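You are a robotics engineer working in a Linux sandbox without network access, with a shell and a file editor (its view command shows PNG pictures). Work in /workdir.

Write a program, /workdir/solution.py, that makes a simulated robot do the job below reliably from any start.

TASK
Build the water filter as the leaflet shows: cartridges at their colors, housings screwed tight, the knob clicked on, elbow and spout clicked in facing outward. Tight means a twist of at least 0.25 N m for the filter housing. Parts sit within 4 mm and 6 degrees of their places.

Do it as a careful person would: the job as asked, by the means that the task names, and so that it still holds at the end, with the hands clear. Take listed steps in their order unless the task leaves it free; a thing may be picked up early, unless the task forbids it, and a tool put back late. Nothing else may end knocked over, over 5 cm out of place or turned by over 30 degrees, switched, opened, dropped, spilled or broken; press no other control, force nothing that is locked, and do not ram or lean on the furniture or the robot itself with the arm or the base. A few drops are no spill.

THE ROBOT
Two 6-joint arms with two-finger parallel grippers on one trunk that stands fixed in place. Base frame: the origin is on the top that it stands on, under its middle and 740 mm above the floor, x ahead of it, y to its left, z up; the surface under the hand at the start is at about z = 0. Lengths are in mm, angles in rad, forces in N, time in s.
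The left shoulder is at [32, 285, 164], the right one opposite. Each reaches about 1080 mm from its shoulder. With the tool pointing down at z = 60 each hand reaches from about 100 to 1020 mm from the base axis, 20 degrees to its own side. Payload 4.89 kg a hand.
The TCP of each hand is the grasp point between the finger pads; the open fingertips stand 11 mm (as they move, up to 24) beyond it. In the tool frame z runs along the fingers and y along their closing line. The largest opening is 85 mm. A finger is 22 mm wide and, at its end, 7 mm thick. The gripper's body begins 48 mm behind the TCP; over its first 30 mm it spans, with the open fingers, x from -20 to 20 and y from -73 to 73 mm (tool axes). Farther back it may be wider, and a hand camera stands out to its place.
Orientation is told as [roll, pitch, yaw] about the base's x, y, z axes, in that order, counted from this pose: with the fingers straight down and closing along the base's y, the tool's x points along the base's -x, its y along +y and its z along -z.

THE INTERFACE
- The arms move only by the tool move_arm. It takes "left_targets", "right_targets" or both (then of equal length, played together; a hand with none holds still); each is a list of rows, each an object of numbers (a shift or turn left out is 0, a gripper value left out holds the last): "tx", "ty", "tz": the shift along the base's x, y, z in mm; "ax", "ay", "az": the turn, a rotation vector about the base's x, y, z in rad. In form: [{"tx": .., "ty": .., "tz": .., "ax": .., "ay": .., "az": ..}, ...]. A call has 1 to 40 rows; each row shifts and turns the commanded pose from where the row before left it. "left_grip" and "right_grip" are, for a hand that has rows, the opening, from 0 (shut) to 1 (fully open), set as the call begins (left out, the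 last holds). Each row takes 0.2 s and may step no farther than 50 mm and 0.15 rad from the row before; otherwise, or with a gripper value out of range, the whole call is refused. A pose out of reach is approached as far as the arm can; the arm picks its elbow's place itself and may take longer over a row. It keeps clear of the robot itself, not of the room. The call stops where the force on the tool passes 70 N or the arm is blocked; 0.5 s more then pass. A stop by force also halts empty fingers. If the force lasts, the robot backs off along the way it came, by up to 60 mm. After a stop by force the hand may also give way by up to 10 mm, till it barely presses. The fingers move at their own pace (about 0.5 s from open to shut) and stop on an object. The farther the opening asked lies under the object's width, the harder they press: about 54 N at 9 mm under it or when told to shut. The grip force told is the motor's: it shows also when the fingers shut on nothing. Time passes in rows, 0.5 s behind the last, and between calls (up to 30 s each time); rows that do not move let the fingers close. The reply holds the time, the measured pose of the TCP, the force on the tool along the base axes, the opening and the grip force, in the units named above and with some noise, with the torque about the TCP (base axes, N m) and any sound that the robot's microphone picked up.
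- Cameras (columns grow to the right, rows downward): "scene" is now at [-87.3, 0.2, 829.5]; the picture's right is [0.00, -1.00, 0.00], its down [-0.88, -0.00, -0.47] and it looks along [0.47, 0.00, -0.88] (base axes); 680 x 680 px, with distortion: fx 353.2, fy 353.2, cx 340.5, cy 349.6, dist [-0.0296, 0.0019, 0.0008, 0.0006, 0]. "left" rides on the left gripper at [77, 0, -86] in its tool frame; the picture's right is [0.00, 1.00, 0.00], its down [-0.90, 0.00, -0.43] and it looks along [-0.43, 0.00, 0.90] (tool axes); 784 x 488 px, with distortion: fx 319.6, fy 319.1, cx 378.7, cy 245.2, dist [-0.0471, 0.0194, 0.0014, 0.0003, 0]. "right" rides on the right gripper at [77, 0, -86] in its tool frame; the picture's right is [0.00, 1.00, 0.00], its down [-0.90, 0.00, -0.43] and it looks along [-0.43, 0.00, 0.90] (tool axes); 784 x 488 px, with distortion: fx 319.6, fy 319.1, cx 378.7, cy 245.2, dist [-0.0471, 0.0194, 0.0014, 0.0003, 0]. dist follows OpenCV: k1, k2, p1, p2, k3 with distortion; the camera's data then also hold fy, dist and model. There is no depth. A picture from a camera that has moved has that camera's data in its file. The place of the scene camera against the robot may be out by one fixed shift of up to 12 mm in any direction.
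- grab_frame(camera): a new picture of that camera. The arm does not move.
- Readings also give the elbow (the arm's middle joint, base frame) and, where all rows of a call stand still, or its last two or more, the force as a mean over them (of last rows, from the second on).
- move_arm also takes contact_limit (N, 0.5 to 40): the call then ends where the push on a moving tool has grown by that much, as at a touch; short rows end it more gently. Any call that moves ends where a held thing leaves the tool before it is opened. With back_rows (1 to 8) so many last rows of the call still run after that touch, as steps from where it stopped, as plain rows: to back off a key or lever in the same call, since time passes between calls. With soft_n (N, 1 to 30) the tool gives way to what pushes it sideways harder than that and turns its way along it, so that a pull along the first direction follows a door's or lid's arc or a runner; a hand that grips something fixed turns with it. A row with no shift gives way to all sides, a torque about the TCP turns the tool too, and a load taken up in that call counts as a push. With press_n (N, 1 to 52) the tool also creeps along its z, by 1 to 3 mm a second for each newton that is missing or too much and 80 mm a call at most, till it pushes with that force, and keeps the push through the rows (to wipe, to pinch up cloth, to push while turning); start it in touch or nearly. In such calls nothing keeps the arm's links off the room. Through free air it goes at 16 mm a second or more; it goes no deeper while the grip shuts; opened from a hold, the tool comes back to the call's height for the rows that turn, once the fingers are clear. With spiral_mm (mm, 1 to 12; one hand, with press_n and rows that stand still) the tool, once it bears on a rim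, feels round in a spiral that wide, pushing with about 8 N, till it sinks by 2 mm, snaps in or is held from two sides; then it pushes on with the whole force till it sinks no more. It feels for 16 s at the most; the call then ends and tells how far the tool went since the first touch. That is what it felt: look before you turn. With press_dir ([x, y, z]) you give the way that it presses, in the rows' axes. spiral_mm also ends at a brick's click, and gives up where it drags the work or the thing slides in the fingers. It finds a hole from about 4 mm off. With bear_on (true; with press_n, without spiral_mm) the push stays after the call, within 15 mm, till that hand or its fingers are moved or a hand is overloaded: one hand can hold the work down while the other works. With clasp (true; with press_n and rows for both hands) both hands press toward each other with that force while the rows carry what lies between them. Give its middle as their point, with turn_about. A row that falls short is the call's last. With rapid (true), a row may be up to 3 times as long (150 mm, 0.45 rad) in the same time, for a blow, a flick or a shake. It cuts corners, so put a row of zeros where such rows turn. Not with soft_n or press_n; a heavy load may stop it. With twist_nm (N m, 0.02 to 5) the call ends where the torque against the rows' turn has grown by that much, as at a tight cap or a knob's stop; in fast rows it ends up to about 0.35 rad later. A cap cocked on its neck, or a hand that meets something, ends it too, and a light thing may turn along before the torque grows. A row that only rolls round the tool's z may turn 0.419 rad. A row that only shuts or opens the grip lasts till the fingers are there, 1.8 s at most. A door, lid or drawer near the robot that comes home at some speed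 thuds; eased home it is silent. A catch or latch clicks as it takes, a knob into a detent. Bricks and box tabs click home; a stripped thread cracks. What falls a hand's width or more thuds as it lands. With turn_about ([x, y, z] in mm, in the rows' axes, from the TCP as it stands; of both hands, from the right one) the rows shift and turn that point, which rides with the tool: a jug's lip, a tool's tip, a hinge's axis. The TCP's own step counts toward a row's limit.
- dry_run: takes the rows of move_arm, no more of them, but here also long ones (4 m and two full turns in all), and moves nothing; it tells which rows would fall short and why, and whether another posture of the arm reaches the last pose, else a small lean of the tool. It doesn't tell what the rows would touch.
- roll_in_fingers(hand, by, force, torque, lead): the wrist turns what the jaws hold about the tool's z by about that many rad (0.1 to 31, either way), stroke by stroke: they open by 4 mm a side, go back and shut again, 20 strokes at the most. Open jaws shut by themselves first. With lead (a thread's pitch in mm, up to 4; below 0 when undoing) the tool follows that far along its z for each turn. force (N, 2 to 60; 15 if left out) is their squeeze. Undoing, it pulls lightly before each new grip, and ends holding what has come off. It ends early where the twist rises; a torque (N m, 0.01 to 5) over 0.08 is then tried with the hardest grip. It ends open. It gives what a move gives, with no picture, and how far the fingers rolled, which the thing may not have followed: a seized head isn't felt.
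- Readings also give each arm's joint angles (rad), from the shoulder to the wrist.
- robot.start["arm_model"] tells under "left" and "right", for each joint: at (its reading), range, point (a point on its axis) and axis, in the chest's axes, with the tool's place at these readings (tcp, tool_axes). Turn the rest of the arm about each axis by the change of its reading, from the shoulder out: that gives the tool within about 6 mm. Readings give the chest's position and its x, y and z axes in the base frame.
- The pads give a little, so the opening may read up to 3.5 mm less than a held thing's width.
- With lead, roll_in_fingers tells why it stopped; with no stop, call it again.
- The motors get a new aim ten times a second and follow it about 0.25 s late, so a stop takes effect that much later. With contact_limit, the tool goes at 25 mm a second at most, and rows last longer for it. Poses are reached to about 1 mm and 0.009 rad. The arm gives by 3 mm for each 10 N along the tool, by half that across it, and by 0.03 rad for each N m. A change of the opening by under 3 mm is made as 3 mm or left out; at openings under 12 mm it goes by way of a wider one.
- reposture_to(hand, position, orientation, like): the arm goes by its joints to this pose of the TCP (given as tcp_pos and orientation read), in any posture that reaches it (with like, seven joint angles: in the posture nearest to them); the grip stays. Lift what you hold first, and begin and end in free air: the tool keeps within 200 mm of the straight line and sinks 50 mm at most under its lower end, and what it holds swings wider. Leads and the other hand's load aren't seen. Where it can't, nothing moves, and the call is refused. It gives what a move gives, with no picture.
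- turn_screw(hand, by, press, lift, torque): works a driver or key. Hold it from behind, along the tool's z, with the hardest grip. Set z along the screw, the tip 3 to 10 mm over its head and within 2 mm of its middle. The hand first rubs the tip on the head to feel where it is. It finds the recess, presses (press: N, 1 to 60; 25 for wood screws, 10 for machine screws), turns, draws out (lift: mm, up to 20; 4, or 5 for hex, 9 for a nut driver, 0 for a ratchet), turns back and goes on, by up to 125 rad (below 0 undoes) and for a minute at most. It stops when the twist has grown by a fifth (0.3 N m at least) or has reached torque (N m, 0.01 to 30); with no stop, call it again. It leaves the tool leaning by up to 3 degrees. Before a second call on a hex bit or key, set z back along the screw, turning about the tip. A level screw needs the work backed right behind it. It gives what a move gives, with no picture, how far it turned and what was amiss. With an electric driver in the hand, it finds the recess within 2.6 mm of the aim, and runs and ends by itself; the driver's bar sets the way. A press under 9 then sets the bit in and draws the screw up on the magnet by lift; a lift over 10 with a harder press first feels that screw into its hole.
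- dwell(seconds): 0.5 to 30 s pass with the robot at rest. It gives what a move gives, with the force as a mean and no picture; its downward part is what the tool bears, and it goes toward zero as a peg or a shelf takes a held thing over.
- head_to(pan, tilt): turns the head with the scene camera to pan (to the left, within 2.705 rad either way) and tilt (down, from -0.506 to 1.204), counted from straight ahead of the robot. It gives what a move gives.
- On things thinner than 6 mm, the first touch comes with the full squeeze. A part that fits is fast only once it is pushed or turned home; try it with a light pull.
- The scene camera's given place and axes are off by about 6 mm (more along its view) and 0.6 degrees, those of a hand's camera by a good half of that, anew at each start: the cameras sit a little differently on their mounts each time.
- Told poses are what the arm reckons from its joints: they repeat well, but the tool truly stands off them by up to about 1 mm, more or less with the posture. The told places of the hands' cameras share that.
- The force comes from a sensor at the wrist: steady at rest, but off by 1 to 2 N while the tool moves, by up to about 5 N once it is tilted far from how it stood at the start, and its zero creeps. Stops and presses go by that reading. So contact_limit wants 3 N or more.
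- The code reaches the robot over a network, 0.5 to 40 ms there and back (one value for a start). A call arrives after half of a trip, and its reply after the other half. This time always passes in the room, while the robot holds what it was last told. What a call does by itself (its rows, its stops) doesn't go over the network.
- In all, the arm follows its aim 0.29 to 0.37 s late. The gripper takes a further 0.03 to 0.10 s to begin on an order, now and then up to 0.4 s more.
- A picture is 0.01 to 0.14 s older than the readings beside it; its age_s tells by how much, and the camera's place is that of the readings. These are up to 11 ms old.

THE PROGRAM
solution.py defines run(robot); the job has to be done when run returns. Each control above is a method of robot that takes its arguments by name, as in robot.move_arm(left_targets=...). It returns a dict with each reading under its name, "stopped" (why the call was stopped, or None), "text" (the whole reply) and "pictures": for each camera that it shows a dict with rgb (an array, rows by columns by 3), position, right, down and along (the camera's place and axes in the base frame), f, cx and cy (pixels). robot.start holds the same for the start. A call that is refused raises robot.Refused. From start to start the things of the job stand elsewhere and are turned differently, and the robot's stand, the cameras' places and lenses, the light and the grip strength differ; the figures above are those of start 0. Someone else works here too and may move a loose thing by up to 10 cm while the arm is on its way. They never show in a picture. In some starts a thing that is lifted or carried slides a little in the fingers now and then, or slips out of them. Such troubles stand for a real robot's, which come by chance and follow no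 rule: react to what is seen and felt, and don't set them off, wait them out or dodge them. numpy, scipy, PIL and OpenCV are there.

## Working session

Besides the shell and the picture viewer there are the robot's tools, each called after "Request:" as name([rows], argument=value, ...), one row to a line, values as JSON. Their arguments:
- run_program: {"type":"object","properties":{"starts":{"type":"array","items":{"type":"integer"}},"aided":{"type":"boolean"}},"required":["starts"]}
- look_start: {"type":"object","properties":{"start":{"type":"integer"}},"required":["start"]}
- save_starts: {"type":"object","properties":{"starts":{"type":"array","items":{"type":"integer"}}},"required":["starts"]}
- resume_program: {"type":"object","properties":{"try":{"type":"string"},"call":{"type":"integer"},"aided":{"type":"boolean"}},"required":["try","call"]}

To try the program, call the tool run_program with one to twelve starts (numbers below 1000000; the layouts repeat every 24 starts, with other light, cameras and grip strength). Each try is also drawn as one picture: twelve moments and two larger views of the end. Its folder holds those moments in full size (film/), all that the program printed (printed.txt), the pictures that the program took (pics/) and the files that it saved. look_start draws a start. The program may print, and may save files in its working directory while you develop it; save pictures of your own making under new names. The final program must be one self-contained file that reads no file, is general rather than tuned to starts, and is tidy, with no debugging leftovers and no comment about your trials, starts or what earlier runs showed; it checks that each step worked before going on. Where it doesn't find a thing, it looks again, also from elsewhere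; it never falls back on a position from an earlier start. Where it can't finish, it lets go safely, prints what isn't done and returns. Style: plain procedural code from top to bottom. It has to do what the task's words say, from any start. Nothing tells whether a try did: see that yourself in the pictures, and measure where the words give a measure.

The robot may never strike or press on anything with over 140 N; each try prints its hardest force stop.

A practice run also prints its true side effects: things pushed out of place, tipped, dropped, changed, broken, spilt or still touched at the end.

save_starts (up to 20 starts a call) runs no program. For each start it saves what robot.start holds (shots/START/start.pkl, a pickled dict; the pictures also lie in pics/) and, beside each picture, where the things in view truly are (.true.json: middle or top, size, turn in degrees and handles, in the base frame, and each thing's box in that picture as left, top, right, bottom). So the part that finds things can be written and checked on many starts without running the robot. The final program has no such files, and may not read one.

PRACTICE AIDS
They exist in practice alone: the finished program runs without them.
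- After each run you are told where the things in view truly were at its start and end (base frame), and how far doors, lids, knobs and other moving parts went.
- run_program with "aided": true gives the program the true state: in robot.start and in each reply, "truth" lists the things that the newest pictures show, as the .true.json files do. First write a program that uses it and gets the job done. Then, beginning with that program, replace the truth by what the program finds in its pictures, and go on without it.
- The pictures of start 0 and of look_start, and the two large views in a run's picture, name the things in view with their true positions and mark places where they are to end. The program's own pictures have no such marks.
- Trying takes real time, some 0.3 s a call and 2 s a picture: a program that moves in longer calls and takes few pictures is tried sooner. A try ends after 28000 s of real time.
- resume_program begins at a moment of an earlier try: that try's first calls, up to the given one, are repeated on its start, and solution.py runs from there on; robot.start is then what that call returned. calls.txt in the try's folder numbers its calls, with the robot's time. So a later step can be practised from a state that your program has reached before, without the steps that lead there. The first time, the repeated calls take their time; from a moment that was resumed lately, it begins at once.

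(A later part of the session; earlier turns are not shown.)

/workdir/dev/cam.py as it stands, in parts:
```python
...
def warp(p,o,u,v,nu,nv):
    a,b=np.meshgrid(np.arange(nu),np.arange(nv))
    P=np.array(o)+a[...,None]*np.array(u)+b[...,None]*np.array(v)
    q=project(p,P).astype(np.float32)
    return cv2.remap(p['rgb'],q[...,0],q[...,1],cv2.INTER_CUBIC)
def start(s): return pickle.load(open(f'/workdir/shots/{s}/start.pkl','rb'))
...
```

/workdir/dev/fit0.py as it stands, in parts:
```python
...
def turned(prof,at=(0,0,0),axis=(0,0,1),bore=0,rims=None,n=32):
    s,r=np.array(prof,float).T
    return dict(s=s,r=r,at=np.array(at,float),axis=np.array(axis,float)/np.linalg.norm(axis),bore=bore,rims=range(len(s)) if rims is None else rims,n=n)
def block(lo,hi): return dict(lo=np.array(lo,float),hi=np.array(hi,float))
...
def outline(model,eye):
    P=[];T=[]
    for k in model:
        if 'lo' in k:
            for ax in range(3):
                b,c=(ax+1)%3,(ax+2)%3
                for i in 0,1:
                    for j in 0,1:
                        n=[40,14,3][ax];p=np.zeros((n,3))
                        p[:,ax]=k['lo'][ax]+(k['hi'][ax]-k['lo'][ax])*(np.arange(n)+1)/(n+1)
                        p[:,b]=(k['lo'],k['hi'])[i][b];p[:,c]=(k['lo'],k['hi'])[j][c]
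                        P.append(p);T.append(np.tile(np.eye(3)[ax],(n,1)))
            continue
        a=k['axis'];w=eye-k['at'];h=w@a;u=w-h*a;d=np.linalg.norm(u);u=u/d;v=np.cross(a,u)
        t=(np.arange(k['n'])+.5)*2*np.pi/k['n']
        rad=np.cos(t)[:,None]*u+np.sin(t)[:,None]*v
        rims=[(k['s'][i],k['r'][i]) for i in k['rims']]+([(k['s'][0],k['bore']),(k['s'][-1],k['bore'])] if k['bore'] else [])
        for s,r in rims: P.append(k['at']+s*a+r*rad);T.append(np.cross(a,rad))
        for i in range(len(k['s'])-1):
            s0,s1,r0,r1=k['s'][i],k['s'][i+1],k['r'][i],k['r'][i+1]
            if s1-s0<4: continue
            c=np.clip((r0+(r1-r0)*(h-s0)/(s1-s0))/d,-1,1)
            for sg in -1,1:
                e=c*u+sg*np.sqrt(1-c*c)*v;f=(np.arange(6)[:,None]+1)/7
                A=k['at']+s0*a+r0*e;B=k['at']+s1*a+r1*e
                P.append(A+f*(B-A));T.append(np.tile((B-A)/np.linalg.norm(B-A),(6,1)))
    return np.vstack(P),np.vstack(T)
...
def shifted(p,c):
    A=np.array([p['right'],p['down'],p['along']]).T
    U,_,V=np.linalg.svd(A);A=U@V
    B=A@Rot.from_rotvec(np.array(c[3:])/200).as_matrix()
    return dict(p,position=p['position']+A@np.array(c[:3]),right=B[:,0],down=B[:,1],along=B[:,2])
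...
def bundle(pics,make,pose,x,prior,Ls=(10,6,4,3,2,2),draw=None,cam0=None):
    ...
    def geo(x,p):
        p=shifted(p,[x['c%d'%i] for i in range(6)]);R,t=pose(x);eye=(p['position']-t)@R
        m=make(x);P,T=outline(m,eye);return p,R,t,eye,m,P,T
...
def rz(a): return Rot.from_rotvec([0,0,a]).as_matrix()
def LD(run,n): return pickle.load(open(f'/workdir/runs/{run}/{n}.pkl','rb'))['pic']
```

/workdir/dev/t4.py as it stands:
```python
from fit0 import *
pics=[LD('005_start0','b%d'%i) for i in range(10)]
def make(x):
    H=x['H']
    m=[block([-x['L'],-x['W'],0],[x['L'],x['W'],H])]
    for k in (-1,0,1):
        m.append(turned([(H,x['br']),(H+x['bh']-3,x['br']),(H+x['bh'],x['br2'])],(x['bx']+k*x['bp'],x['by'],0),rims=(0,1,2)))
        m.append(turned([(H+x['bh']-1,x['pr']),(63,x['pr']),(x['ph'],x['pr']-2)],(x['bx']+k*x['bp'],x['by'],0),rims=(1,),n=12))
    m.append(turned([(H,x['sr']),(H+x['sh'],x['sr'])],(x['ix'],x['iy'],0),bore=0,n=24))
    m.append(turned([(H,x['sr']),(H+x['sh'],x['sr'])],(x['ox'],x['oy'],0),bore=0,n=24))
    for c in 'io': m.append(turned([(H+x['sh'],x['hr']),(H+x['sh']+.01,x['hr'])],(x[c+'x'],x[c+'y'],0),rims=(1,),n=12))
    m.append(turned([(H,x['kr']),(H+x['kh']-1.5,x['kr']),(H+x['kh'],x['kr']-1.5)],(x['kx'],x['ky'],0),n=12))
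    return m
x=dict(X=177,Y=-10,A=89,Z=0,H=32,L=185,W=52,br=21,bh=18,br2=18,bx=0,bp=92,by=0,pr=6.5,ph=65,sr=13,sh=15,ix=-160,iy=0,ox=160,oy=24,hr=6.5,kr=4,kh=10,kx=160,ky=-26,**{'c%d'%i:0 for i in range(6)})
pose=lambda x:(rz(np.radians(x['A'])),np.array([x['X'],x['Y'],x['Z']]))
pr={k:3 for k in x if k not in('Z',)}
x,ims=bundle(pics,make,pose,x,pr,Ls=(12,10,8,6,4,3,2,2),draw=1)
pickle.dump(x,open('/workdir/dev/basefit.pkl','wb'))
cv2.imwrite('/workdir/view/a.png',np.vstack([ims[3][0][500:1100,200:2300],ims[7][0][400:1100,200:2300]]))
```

View /workdir/view/a.png

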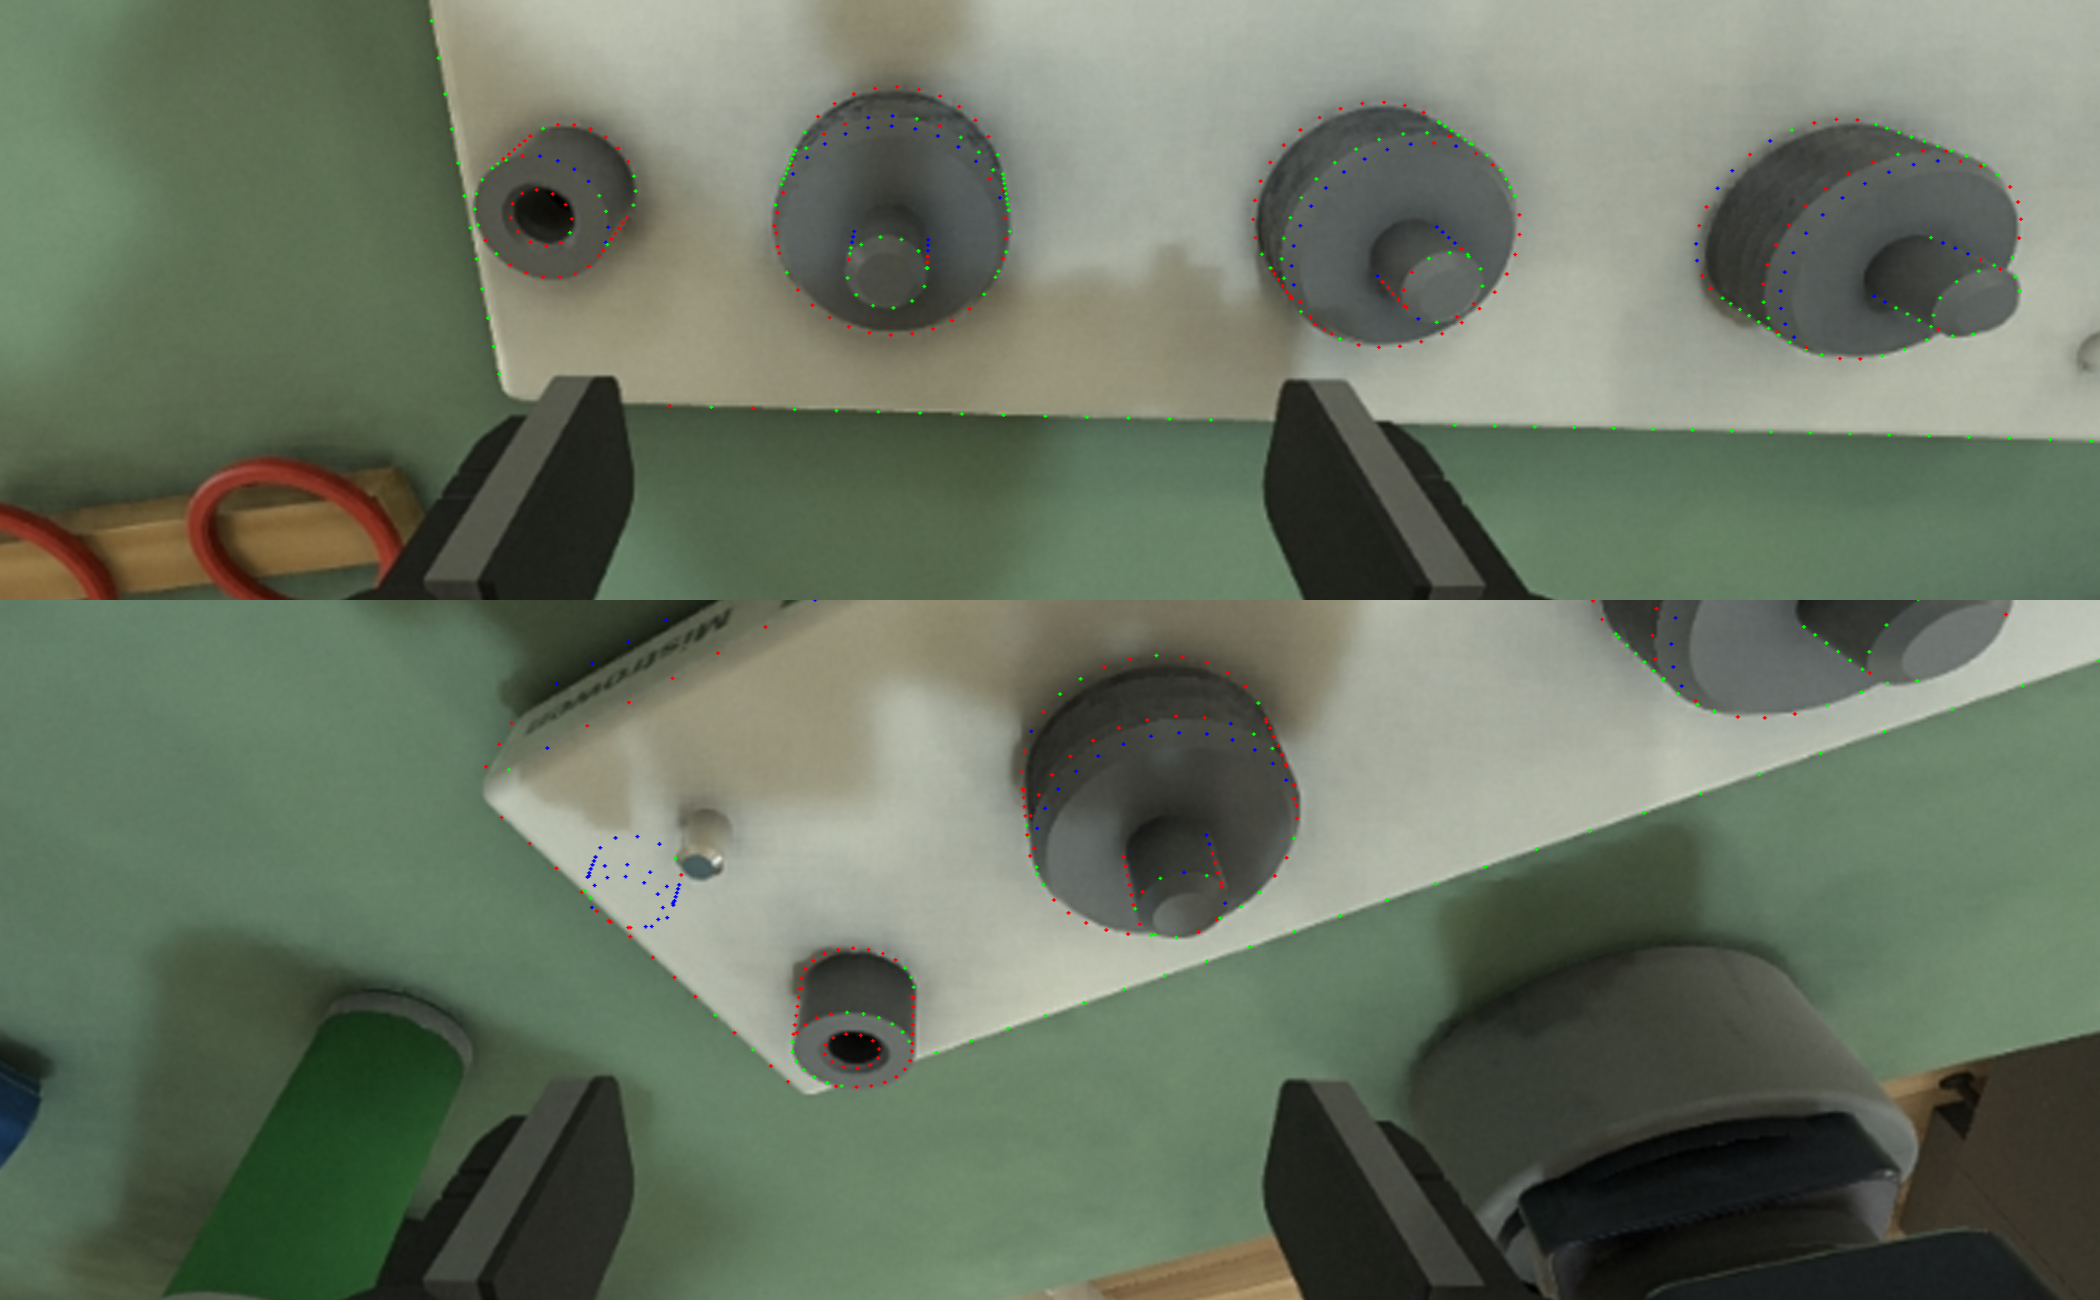

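```bash
cd /workdir; python3 - <<'E'
s=open('dev/fit0.py').read()
s=s.replace("p=shifted(p,[x['c%d'%i] for i in range(6)]);R,t=pose(x)","k=p.get('k');p=shifted(p,[x['c%d'%i]+x.get('d%s_%d'%(k,i),0) for i in range(6)]);R,t=pose(x)")
open('dev/fit0.py','w').write(s)
s=open('dev/t4.py').read()
s=s.replace("pics=[LD('005_start0','b%d'%i) for i in range(10)]","pics=[dict(LD('005_start0','b%d'%i),k=i) for i in (1,2,3,4,6,7,8,9)]")
s=s.replace("block([-x['L'],-x['W'],0],[x['L'],x['W'],H])","block([-x['L'],-x['W'],x['H0']-1],[x['L'],x['W'],x['H0']])")
s=s.replace("pose=lambda","x.update(H0=29,H=30,bx=-10,bp=90,br=20.5,bh=18,br2=18.5,sr=11.5,sh=15,ix=-162,ox=152,kx=152,ky=-26,c0=-2,c1=1.9,c2=-5.4,c5=-.8,A=88.8,X=177.2,Y=-10.3,hr=6.7,L=184.4,W=51.4)\npose=lambda")
s=s.replace("x,ims=bundle","for p in pics:\n    for i in range(3): x['d%d_%d'%(p['k'],i)]=0;pr['d%d_%d'%(p['k'],i)]=.2\nx,ims=bundle").replace("(12,10,8,6,4,3,2,2)","(6,4,3,2,2,1.5)").replace("ims[3][0]","ims[2][0]").replace("ims[7][0]","ims[5][0]")
open('dev/t4.py','w').write(s)
E
cd dev; time python3 t4.py
```

```text
{'X': 177.36, 'Y': -10.2, 'A': 88.9, 'H': 30.8, 'L': 185.05, 'W': 51.97, 'br': 20.72, 'bh': 18.94, 'br2': 18.54, 'bx': -10.08, 'bp': 90.05, 'by': 0.13, 'pr': 6.43, 'ph': 65.0, 'sr': 11.96, 'sh': 15.2, 'ix': -162.13, 'iy': 0.21, 'ox': 151.78, 'oy': 23.96, 'hr': 5.9, 'kr': 4.06, 'kh': 10.66, 'kx': 151.78, 'ky': -25.92, 'c0': -1.74, 'c1': 2.46, 'c2': -5.42, 'c3': 0.68, 'c4': 0.02, 'c5': -1.2, 'H0': 27.37, 'd1_0': 0.11, 'd1_1': 0.09, 'd1_2': 0.01, 'd2_0': -0.17, 'd2_1': -0.28, 'd2_2': -0.49, 'd3_0': 0.13, 'd3_1': -0.1, 'd3_2': -0.15, 'd4_0': 0.32, 'd4_1': 0.13, 'd4_2': 0.17, 'd6_0': 0.04, 'd6_1': 0.23, 'd6_2': 0.26, 'd7_0': -0.24, 'd7_1': -0.16, 'd7_2': 0.07, 'd8_0': 0.06, 'd8_1': -0.25, 'd8_2': -0.08, 'd9_0':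 -0.24, 'd9_1': 0.33, 'd9_2': 0.21} cost 0.2258545488386669
real	0m42.679s
user	0m46.318s
sys	0m0.246s
```

View /workdir/view/a.png

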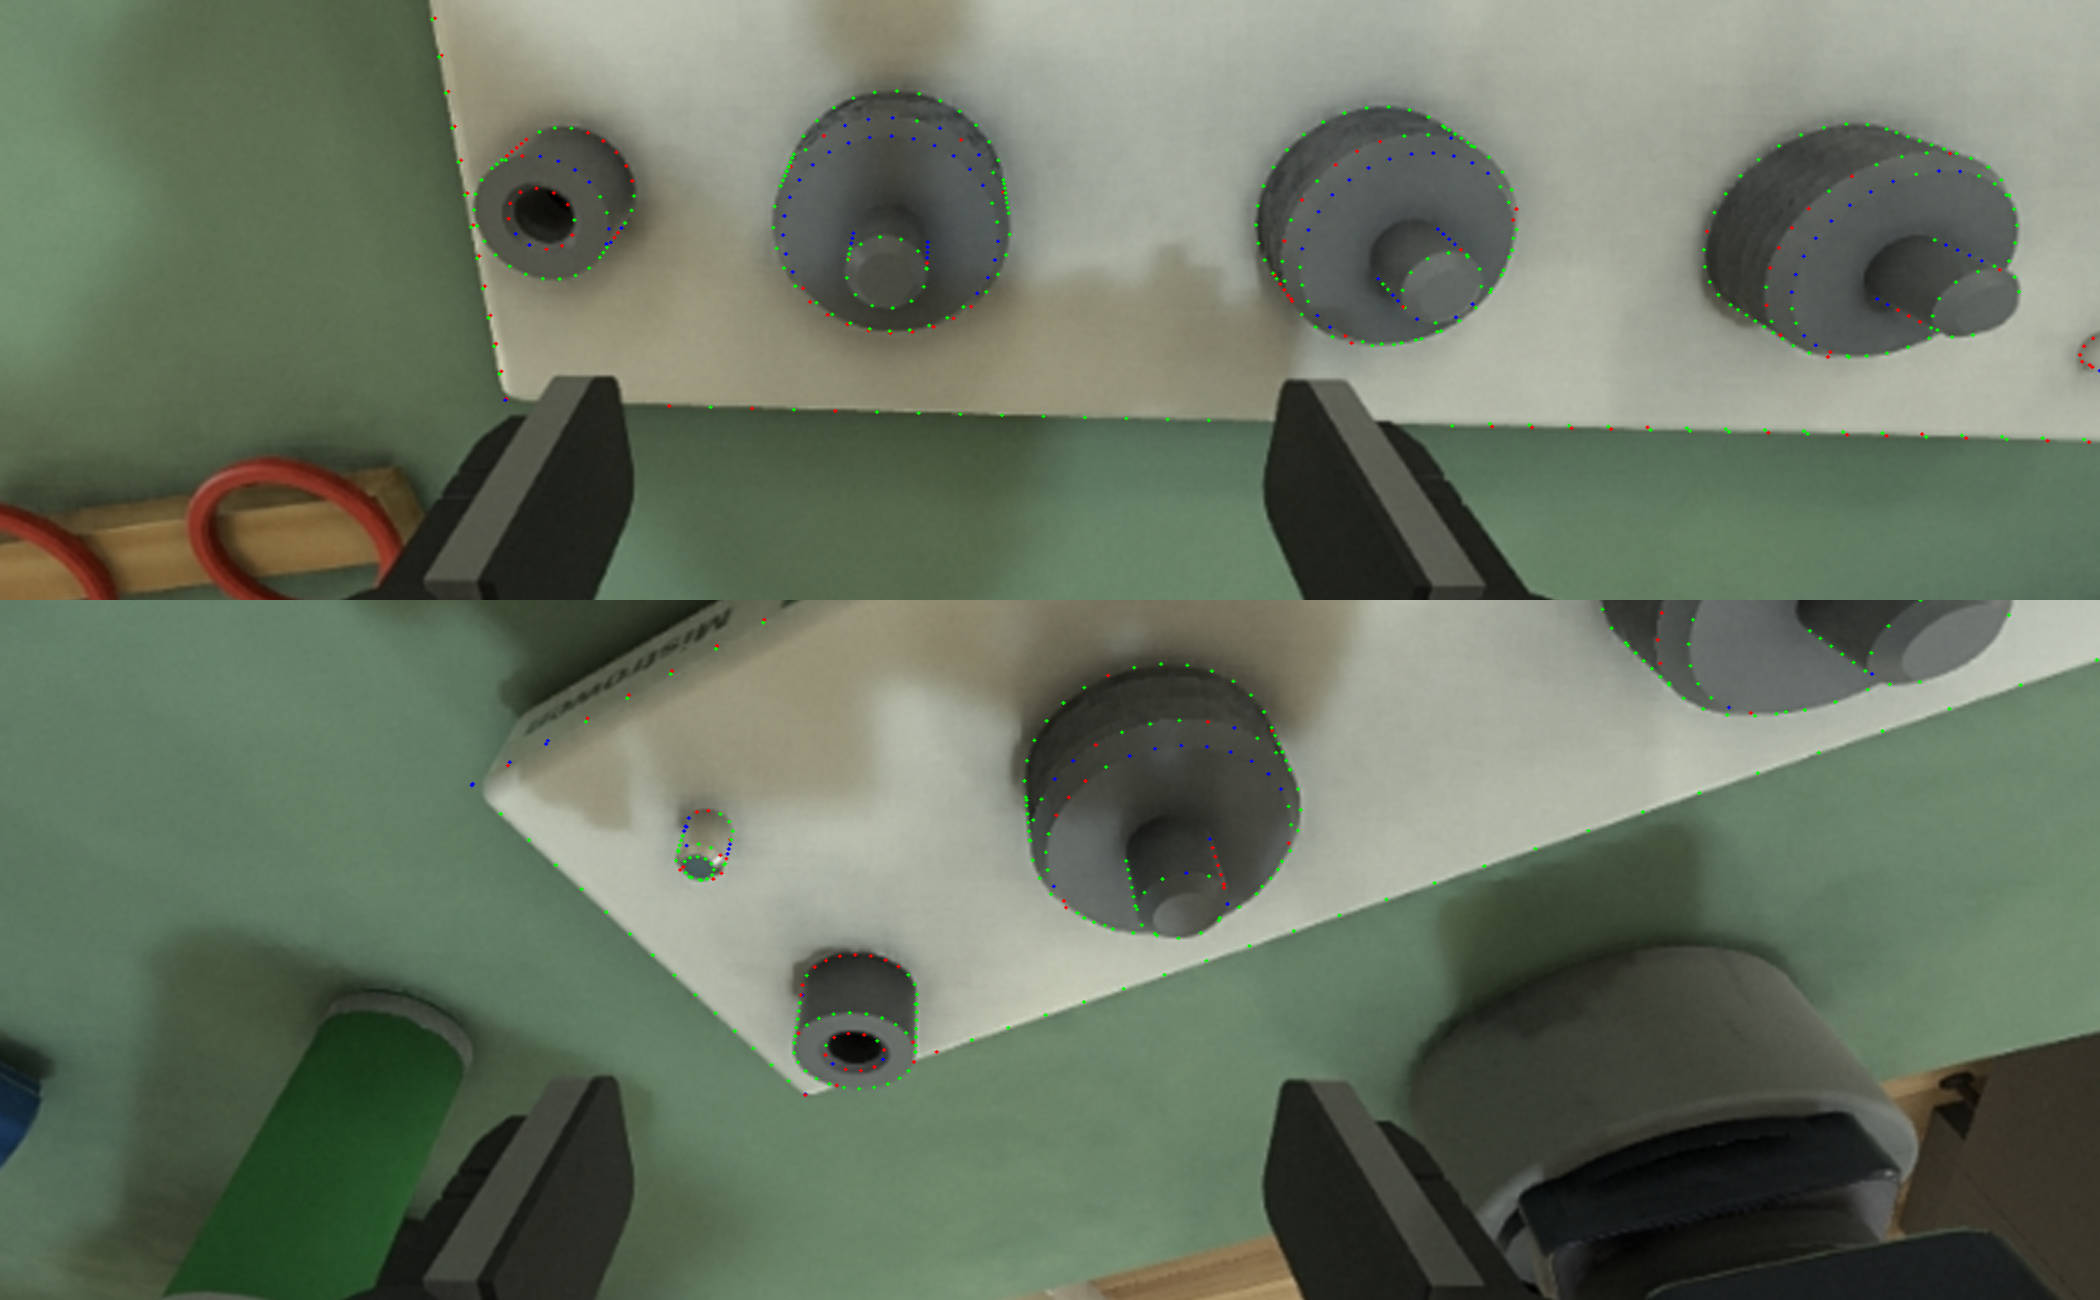

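```bash
cd /workdir/dev; cat > t5.py <<'E'
from fit0 import *
x=pickle.load(open('basefit.pkl','rb'));c=[x['c%d'%i] for i in range(6)];c[2]+=0.5
def P(n,run='005_start0'): return shifted(LD(run,n),c)
def grid(im,o0,o1,res,step=20):
    im=(255*(im[:,:,::-1]/255.)**.55).astype(np.uint8).copy()
    h,w=im.shape[:2]
    for x in np.arange(np.ceil(o0/step)*step,o0+w*res,step):
        c=int(round((x-o0)/res)); im[::6,min(c,w-1)]=(0,0,255); cv2.putText(im,str(int(x)),(c-8,12),0,0.33,(0,0,0),1)
    for y in np.arange(np.floor(o1/step)*step,o1-h*res,-step):
        c=int(round((o1-y)/res)); im[min(c,h-1),::6]=(0,0,255); cv2.putText(im,str(int(y)),(2,c+4),0,0.33,(0,0,0),1)
    return im
ims=[]
for n,w in (('side100',290),('front100',180),('front30',160)):
    o=-w/2-(65 if n[0]=='s' else 0)
    ims.append(grid(warp(P(n),[380+o,200,260+320],[.4,0,0],[0,0,-.4],int(w/.4),int(360/.4)),o,320,.4))
cv2.imwrite('/workdir/view/a.png',np.hstack(ims))
# cartridge in b0
def make(x): return [turned([(0,x['r']),(x['h'],x['r'])])]
for n in ('b0','b5','front100'):
    x0=dict(X=174,Y=278.5,r=18.2,h=89.5,**{'c%d'%i:0 for i in range(6)})
    bundle([P(n)],make,lambda x:(np.eye(3),np.array([x['X'],x['Y'],0])),x0,dict(X=5,Y=5))
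E
python3 t5.py
```

```text
{'X': 176.12, 'Y': 277.29} cost 0.2168144332656976
{'X': 177.25, 'Y': 276.6} cost 0.2125336954913124
{'X': 177.3, 'Y': 277.43} cost 0.3336021143594395
```

View /workdir/view/a.png

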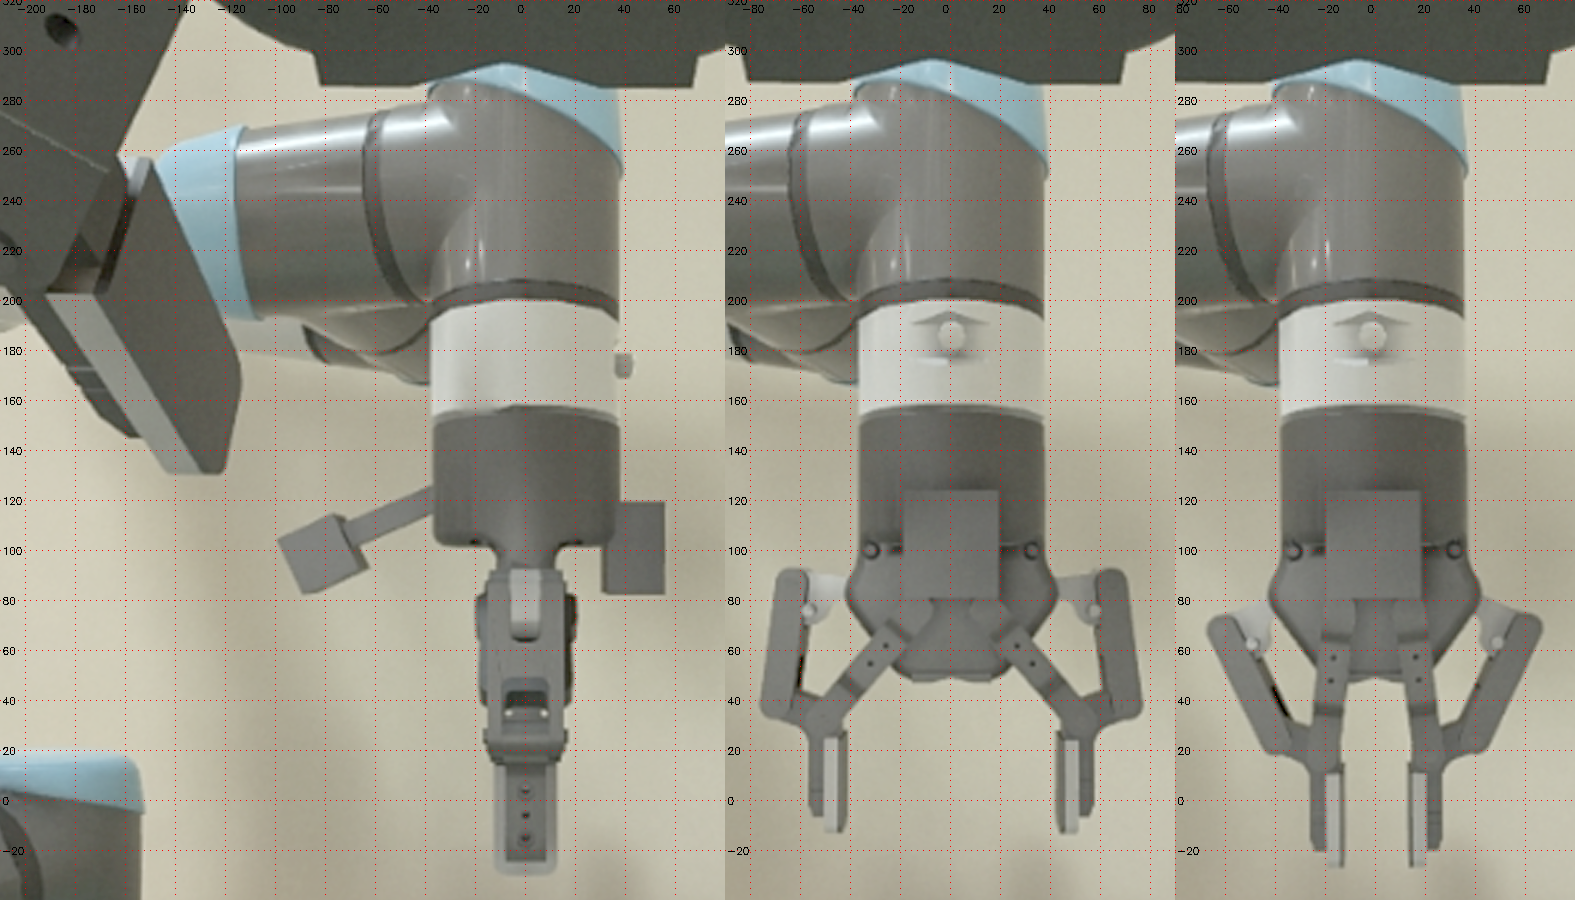

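```bash
cd /workdir/dev; cat > t6.py <<'E'
from fit0 import *
x=pickle.load(open('basefit.pkl','rb'));c=[x['c%d'%i] for i in range(6)];c[2]+=0.5
def P(n,run='005_start0'): return shifted(LD(run,n),c)
C={'c%d'%i:0 for i in range(6)}
D=np.radians
def lying(x): return rz(D(x['A']))@Rot.from_rotvec([0,D(90+x['T']),0]).as_matrix()@rz(D(x['Rl'])),np.array([x['X'],x['Y'],x['Z']])
out=[]
def show(ims,k=0,W=620,H=480):
    im,u=ims[k];m=((u.min(0)+u.max(0))/2).astype(int)
    out.append(cv2.getRectSubPix(im,(W,H),(float(m[0]),float(m[1]))))
# elbow
def make(x): return [turned([(0,x['pr']-1.2),(1.2,x['pr']),(x['pl']+1,x['pr'])],rims=(0,1),n=12),turned([(x['pl'],x['r']),(x['h']-2.5,x['r']),(x['h'],x['r']-2.5)],n=24),
  turned([(8,x['nr']),(x['nl'],x['nr'])],(0,0,x['nz']),(1,0,0),rims=(1,),n=16),turned([(x['nl']-.5,x['t0']),(x['tl'],x['t1'])],(0,0,x['nz']),(1,0,0),rims=(1,),n=12)]
x0=dict(X=432+7.6+12,Y=-217-4.8+19,Z=11,A=-122,T=0,Rl=-80,pr=5,pl=12,r=11,h=45,nr=7,nl=21,nz=34,t0=5.3,t1=4.5,tl=29,**C)
pics=[P('elb0','004_start0'),P('spout0','004_start0')]
x0=bundle(pics,make,lying,x0,dict(X=5,Y=5,A=5,Rl=5),Ls=(12,8,6))
x,ims=bundle(pics,make,lying,x0,{k:2 for k in x0 if k[0]!='c' and k not in('h',)},Ls=(4,3,2,2),draw=1);show(ims);show(ims,1)
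# housing
def make(x): return [turned([(0,x['r']),(x['h1'],x['r'])],bore=x['b']),turned([(x['h1'],x['tr']),(x['h2'],x['tr'])],bore=22,rims=()),turned([(x['h2'],x['r2']),(x['h']-x['ch'],x['r2']),(x['h'],x['r2']-x['ch'])])]
x0=dict(X=364-57*.777,Y=258-57*.629,Z=28,A=39,T=.5,Rl=0,r=28,h1=18,b=21.5,tr=26,h2=94,r2=27.5,h=114,ch=1,**C)
pics=[P('hous2'),P('cart1'),P('b8')]
x,ims=bundle(pics,make,lying,x0,{k:2 for k in x0 if k[0]!='c' and k not in('Rl',)},Ls=(6,4,3,2,2),draw=1);show(ims,0,900);show(ims,2,900)
# cartridge
def make(x): return [turned([(1,x['r']),(x['h']-1.2,x['r']),(x['h'],x['r']-1.2)],bore=x['b'])]
x0=dict(X=358,Y=122,r=18,h=90,b=7,**C);st=lambda x:(np.eye(3),np.array([x['X'],x['Y'],x.get('Z',0)]))
x,ims=bundle([P('cart1'),P('b5'),P('hous2')],make,st,x0,{k:2 for k in x0 if k[0]!='c'},Ls=(6,4,3,2,2),draw=1);show(ims)
def make(x): return [turned([(0,x['r']),(x['h']-1.5,x['r']),(x['h'],x['r']-1.5)])]
x0=dict(X=354,Y=-124,r=13,h=22,**C)
x,ims=bundle([P('knob0','004_start0'),P('b1'),P('b2'),P('b3'),P('b4')],make,st,x0,{k:2 for k in x0 if k[0]!='c'},Ls=(6,4,3,2,2),draw=1);show(ims)
def make(x): return [turned([(1.2,x['r']),(3.8,x['r'])],bore=x['b'])]
x0=dict(X=296,Y=-349,Z=12,r=27,b=22,**C)
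x,ims=bundle([P('ring0','004_start0'),P('b4'),P('b3')],make,st,x0,{k:2 for k in x0 if k[0]!='c'},Ls=(6,4,3,2,2),draw=1);show(ims)
def make(x):
    m=[turned([(0,x['pr']),(x['pl']+1,x['pr'])],rims=(0,),n=12),turned([(x['pl'],x['fr']),(x['fh'],x['fr'])],n=24),turned([(x['fh']-1,x['r']),(x['h'],x['r']),(x['h']+4,x['tr'])],rims=(1,),n=16),
     turned([(x['h']+3,x['tr']),(x['az'],x['tr'])],rims=())]
    t=np.linspace(0,np.pi,9);p=[np.array([x['ar']*(1-np.cos(a)),0,x['az']+x['ar']*np.sin(a)]) for a in t]+[np.array([2*x['ar'],0,x['ez']])]
    for a,b in zip(p,p[1:]): m.append(turned([(0,x['tr']),(np.linalg.norm(b-a),x['tr'])],a,b-a,rims=(1,) if b is p[-1] else (),n=10))
    return m
x0=dict(X=533+27.5-26.3,Y=-439+75.6+9.6,Z=15,A=-110,T=4.5,Rl=90,pr=4.5,pl=12,fr=14,fh=17,r=9,h=88,tr=4,az=125,ar=32,ez=116,**C)
pics=[P('spout0','004_start0'),shifted(start(0)['pictures']['right'],c)]
x0=bundle(pics,make,lying,x0,dict(X=5,Y=5,A=5),Ls=(12,8,6))
x,ims=bundle(pics,make,lying,x0,{k:2 for k in x0 if k[0]!='c'},Ls=(6,4,3,2,2),draw=1);show(ims,0,1240)
def row(l): 
    r=np.hstack(l);return cv2.copyMakeBorder(r,0,0,0,1860-r.shape[1],0)
cv2.imwrite('/workdir/view/a.png',np.vstack([row([out[0],out[4],out[5]]),row(out[2:4]),row(out[6:8])]))
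E
python3 t6.py
```

```text
{'X': 452.04, 'Y': -202.75, 'A': -123.05, 'Rl': -78.08} cost 0.21196332374744223
{'X': 451.58, 'Y': -202.48, 'Z': 10.26, 'A': -122.33, 'T': -0.13, 'Rl': -77.63, 'pr': 4.69, 'pl': 14.12, 'r': 10.96, 'nr': 7.1, 'nl': 20.48, 'nz': 33.1, 't0': 5.25, 't1': 4.87, 'tl': 28.67} cost 0.2359445543493014
{'X': 319.91, 'Y': 222.21, 'Z': 27.63, 'A': 38.96, 'T': 0.22, 'r': 27.9, 'h1': 16.55, 'b': 23.08, 'tr': 24.64, 'h2': 92.6, 'r2': 26.61, 'h': 112.95} cost 0.2078214165532928
{'X': 358.65, 'Y': 122.38, 'r': 18.73, 'h': 89.71, 'b': 8.82} cost 0.36553400952557014
{'X': 354.38, 'Y': -123.83, 'r': 12.94, 'h': 21.33} cost 0.4318083775812782
{'X': 296.35, 'Y': -349.66, 'Z': 11.27, 'r': 27.12, 'b': 21.77} cost 0.3636602091198463
{'X': 533.23, 'Y': -355.3, 'A': -108.9} cost 0.4933745687970016Traceback (most recent call last):
  File "/workdir/dev/t6.py", line 42, in <module>
    x,ims=bundle(pics,make,lying,x0,{k:2 for k in x0 if k[0]!='c'},Ls=(6,4,3,2,2),draw=1);show(ims,0,1240)
          ~~~~~~^^^^^^^^^^^^^^^^^^^^^^^^^^^^^^^^^^^^^^^^^^^^^^^^^^^^^^^^^^^^^^^^^^^^^^^^^
  File "/workdir/dev/fit0.py", line 92, in bundle
    s=least_squares(res,[x[k] for k in keys],max_nfev=8,x_scale=1.0,diff_step=None)
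    return func(*args, **kwargs)
    result = trf(vector_fun.fun, vector_fun.jac, x0, f0, J0, lb, ub, ftol, xtol,
                 gtol, max_nfev, x_scale, loss_function, tr_solver,
                 tr_options.copy(), verbose, callback=callback_wrapped)
    return trf_no_bounds(
        fun, jac, x0, f0, J0, ftol, xtol, gtol, max_nfev, x_scale,
        loss_function, tr_solver, tr_options, verbose, callback=callback)
    f_new = fun(x_new)
    self._update_fun()
    ~~~~~~~~~~~~~~~~^^
    self.f = self.fun_wrapped(xp_copy(self.x))
             ~~~~~~~~~~~~~~~~^^^^^^^^^^^^^^^^^
    return np.atleast_1d(self.fun(x))
                         ~~~~~~~~^^^
    return self.f(x, *self.args, **self.kwargs)
           ~~~~~~^^^^^^^^^^^^^^^^^^^^^^^^^^^^^^
  File "/workdir/dev/fit0.py", line 89, in res
    r=((project(p,P[i]@R.T+t)-q)*n).sum(1);s=max(.4,L/5)
                  ~^^^
IndexError: index 242 is out of bounds for axis 0 with size 242
```

View /workdir/view/a.png

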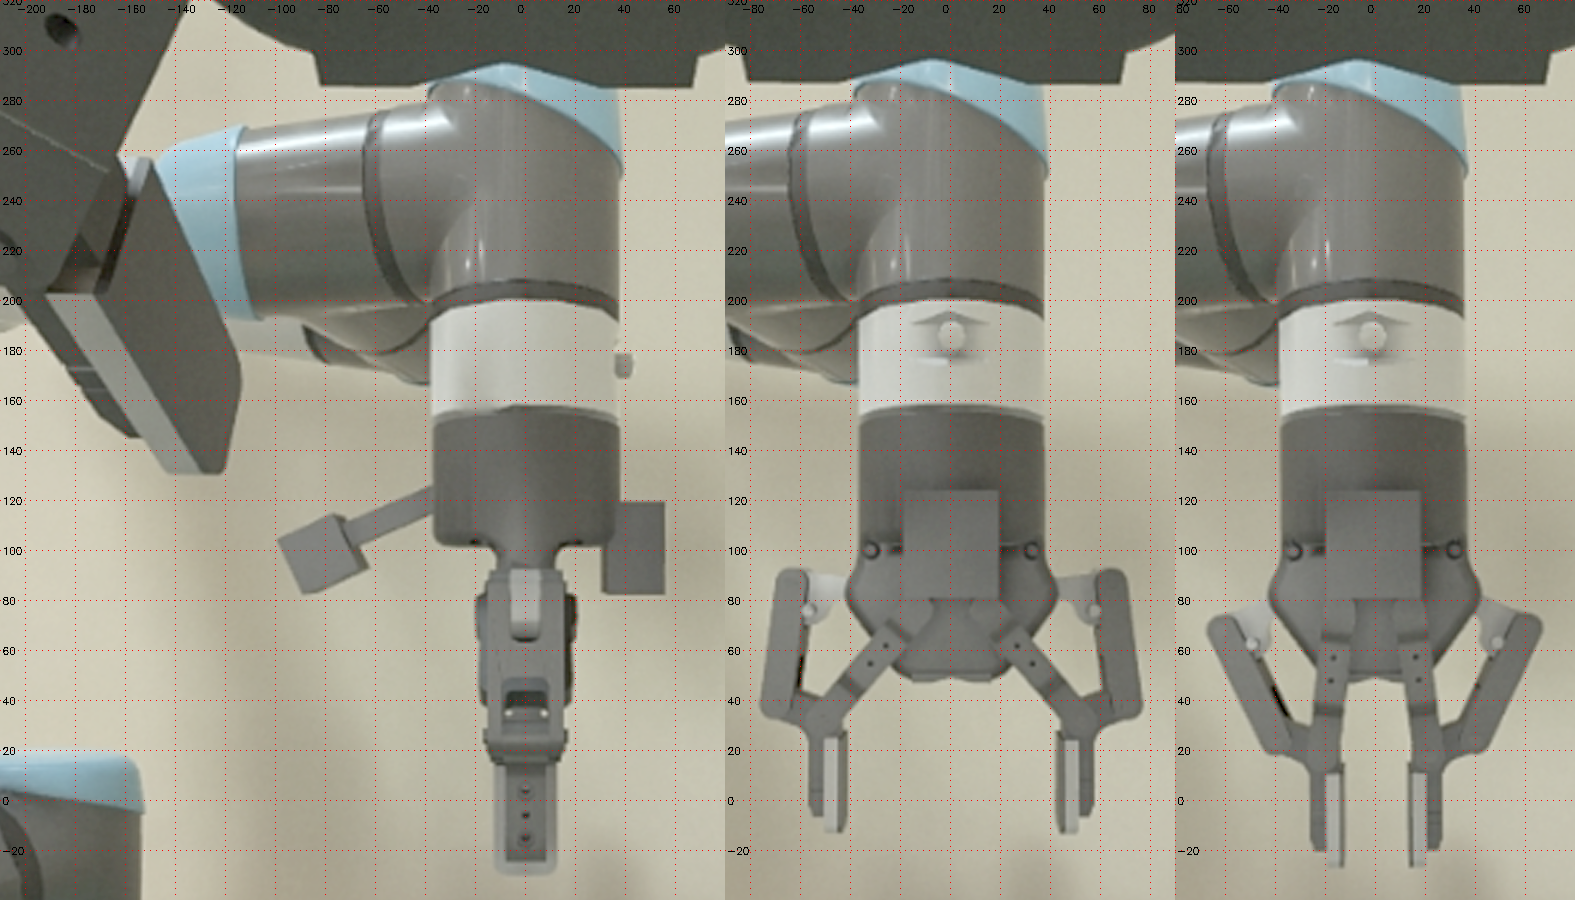

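```bash
cd /workdir/dev; sed -i "s/;c\[2\]+=0.5//; s/(x\['h'\]+4,x\['tr'\])/(x['h']+3.6,x['tr'])/" t6.py; python3 t6.py
```

```text
{'X': 451.84, 'Y': -202.61, 'A': -122.97, 'Rl': -79.03} cost 0.1787542158709221
{'X': 451.37, 'Y': -202.47, 'Z': 10.69, 'A': -122.2, 'T': -0.24, 'Rl': -77.88, 'pr': 4.71, 'pl': 14.11, 'r': 10.95, 'nr': 7.09, 'nl': 20.6, 'nz': 33.09, 't0': 5.28, 't1': 4.8, 'tl': 28.75} cost 0.22625589588345776
{'X': 319.97, 'Y': 221.98, 'Z': 28.16, 'A': 39.08, 'T': 0.42, 'r': 27.81, 'h1': 16.64, 'b': 22.99, 'tr': 24.71, 'h2': 92.64, 'r2': 26.67, 'h': 113.06} cost 0.19943390113486226
{'X': 358.68, 'Y': 122.16, 'r': 18.71, 'h': 89.99, 'b': 8.87} cost 0.37128045062237797
{'X': 354.58, 'Y': -123.91, 'r': 12.97, 'h': 21.32} cost 0.40943384104640307
{'X': 296.26, 'Y': -349.66, 'Z': 11.61, 'r': 27.14, 'b': 21.78} cost 0.34769381719226944
{'X': 533.47, 'Y': -355.4, 'A': -109.05} cost 0.4707409094297615Traceback (most recent call last):
  File "/workdir/dev/t6.py", line 42, in <module>
    x,ims=bundle(pics,make,lying,x0,{k:2 for k in x0 if k[0]!='c'},Ls=(6,4,3,2,2),draw=1);show(ims,0,1240)
          ~~~~~~^^^^^^^^^^^^^^^^^^^^^^^^^^^^^^^^^^^^^^^^^^^^^^^^^^^^^^^^^^^^^^^^^^^^^^^^^
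  File "/workdir/dev/fit0.py", line 92, in bundle
    s=least_squares(res,[x[k] for k in keys],max_nfev=8,x_scale=1.0,diff_step=None)
    return func(*args, **kwargs)
    result = trf(vector_fun.fun, vector_fun.jac, x0, f0, J0, lb, ub, ftol, xtol,
                 gtol, max_nfev, x_scale, loss_function, tr_solver,
                 tr_options.copy(), verbose, callback=callback_wrapped)
    return trf_no_bounds(
        fun, jac, x0, f0, J0, ftol, xtol, gtol, max_nfev, x_scale,
        loss_function, tr_solver, tr_options, verbose, callback=callback)
    f_new = fun(x_new)
    self._update_fun()
    ~~~~~~~~~~~~~~~~^^
    self.f = self.fun_wrapped(xp_copy(self.x))
             ~~~~~~~~~~~~~~~~^^^^^^^^^^^^^^^^^
    return np.atleast_1d(self.fun(x))
                         ~~~~~~~~^^^
    return self.f(x, *self.args, **self.kwargs)
           ~~~~~~^^^^^^^^^^^^^^^^^^^^^^^^^^^^^^
  File "/workdir/dev/fit0.py", line 89, in res
    r=((project(p,P[i]@R.T+t)-q)*n).sum(1);s=max(.4,L/5)
                  ~^^^
IndexError: index 230 is out of bounds for axis 0 with size 230
```

View /workdir/view/a.png

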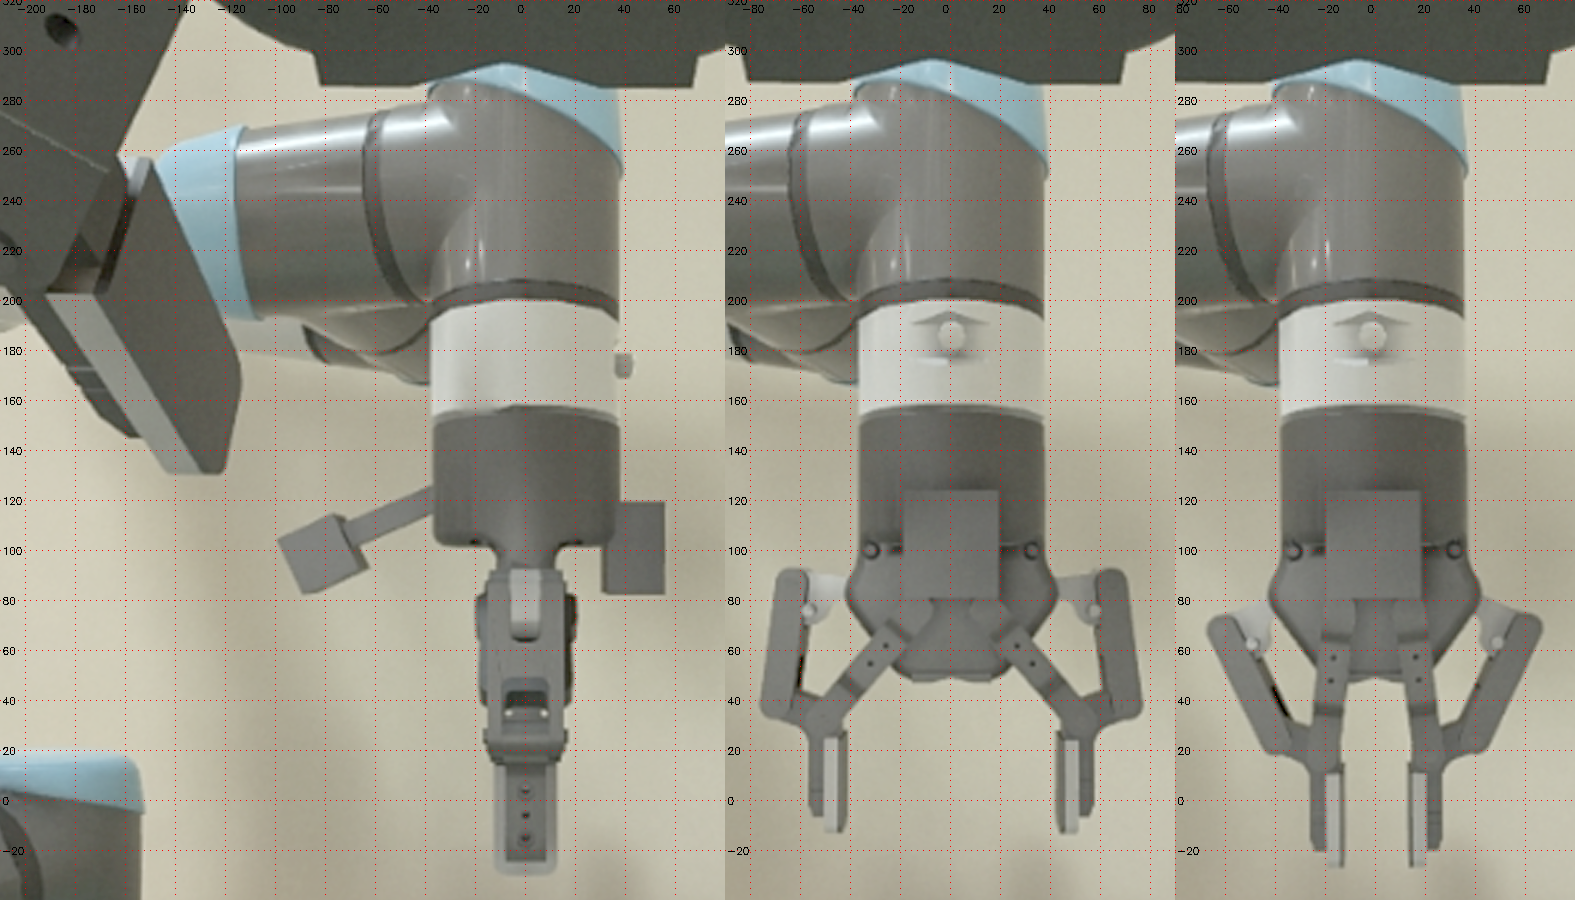

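```bash
cd /workdir/dev; sed -i "s/if s1-s0<4: continue/if abs(r1-r0)>.9: continue/" fit0.py; sed -i "s/(x\['nl'\]-.5,x\['t0'\]),(x\['tl'\],x\['t1'\])/(x['nl']-.5,x['t1']+.5),(x['tl'],x['t1'])/; s/pl=12,fr=14,fh=17/pl=14,fr=14,fh=18/;s/pl=12,r=11,h=45,nr=7,nl=21,nz=34/pl=14,r=11,h=45,nr=7,nl=21,nz=33/; s/(x\['h'\]-x\['ch'\],x\['r2'\]),(x\['h'\],x\['r2'\]-x\['ch'\])/(x['h']-1.5,x['r2']),(x['h'],x['r2']-1.5)/" t6.py; python3 t6.py 2>&1 | tail -8
```

```text
{'X': 451.19, 'Y': -202.57, 'A': -121.84, 'Rl': -78.61} cost 0.11107026466914607
{'X': 451.37, 'Y': -202.47, 'Z': 10.68, 'A': -122.2, 'T': -0.27, 'Rl': -77.83, 'pr': 4.71, 'pl': 14.13, 'r': 10.96, 'nr': 7.09, 'nl': 20.59, 'nz': 33.08, 't0': 5.3, 't1': 4.8, 'tl': 28.76} cost 0.2198420414610056
{'X': 319.98, 'Y': 222.0, 'Z': 28.16, 'A': 39.06, 'T': 0.41, 'r': 27.82, 'h1': 16.6, 'b': 23.01, 'tr': 24.66, 'h2': 92.63, 'r2': 26.68, 'h': 113.38} cost 0.20470024434951445
{'X': 358.68, 'Y': 122.16, 'r': 18.71, 'h': 89.99, 'b': 8.87} cost 0.37128045062237797
{'X': 354.58, 'Y': -123.91, 'r': 12.97, 'h': 21.32} cost 0.40943384104640307
{'X': 296.25, 'Y': -349.63, 'Z': 11.64, 'r': 27.14, 'b': 21.77} cost 0.3209564932075136
{'X': 534.32, 'Y': -355.17, 'A': -109.4} cost 0.5372405315966688
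{'X': 534.17, 'Y': -354.65, 'Z': 14.66, 'A': -109.61, 'T': 4.76, 'Rl': 92.78, 'pr': 3.67, 'pl': 15.24, 'fr': 8.73, 'fh': 15.26, 'r': 7.29, 'h': 86.91, 'tr': 2.91, 'az': 124.64, 'ar': 32.7, 'ez': 115.45} cost 0.40761897645815853
```

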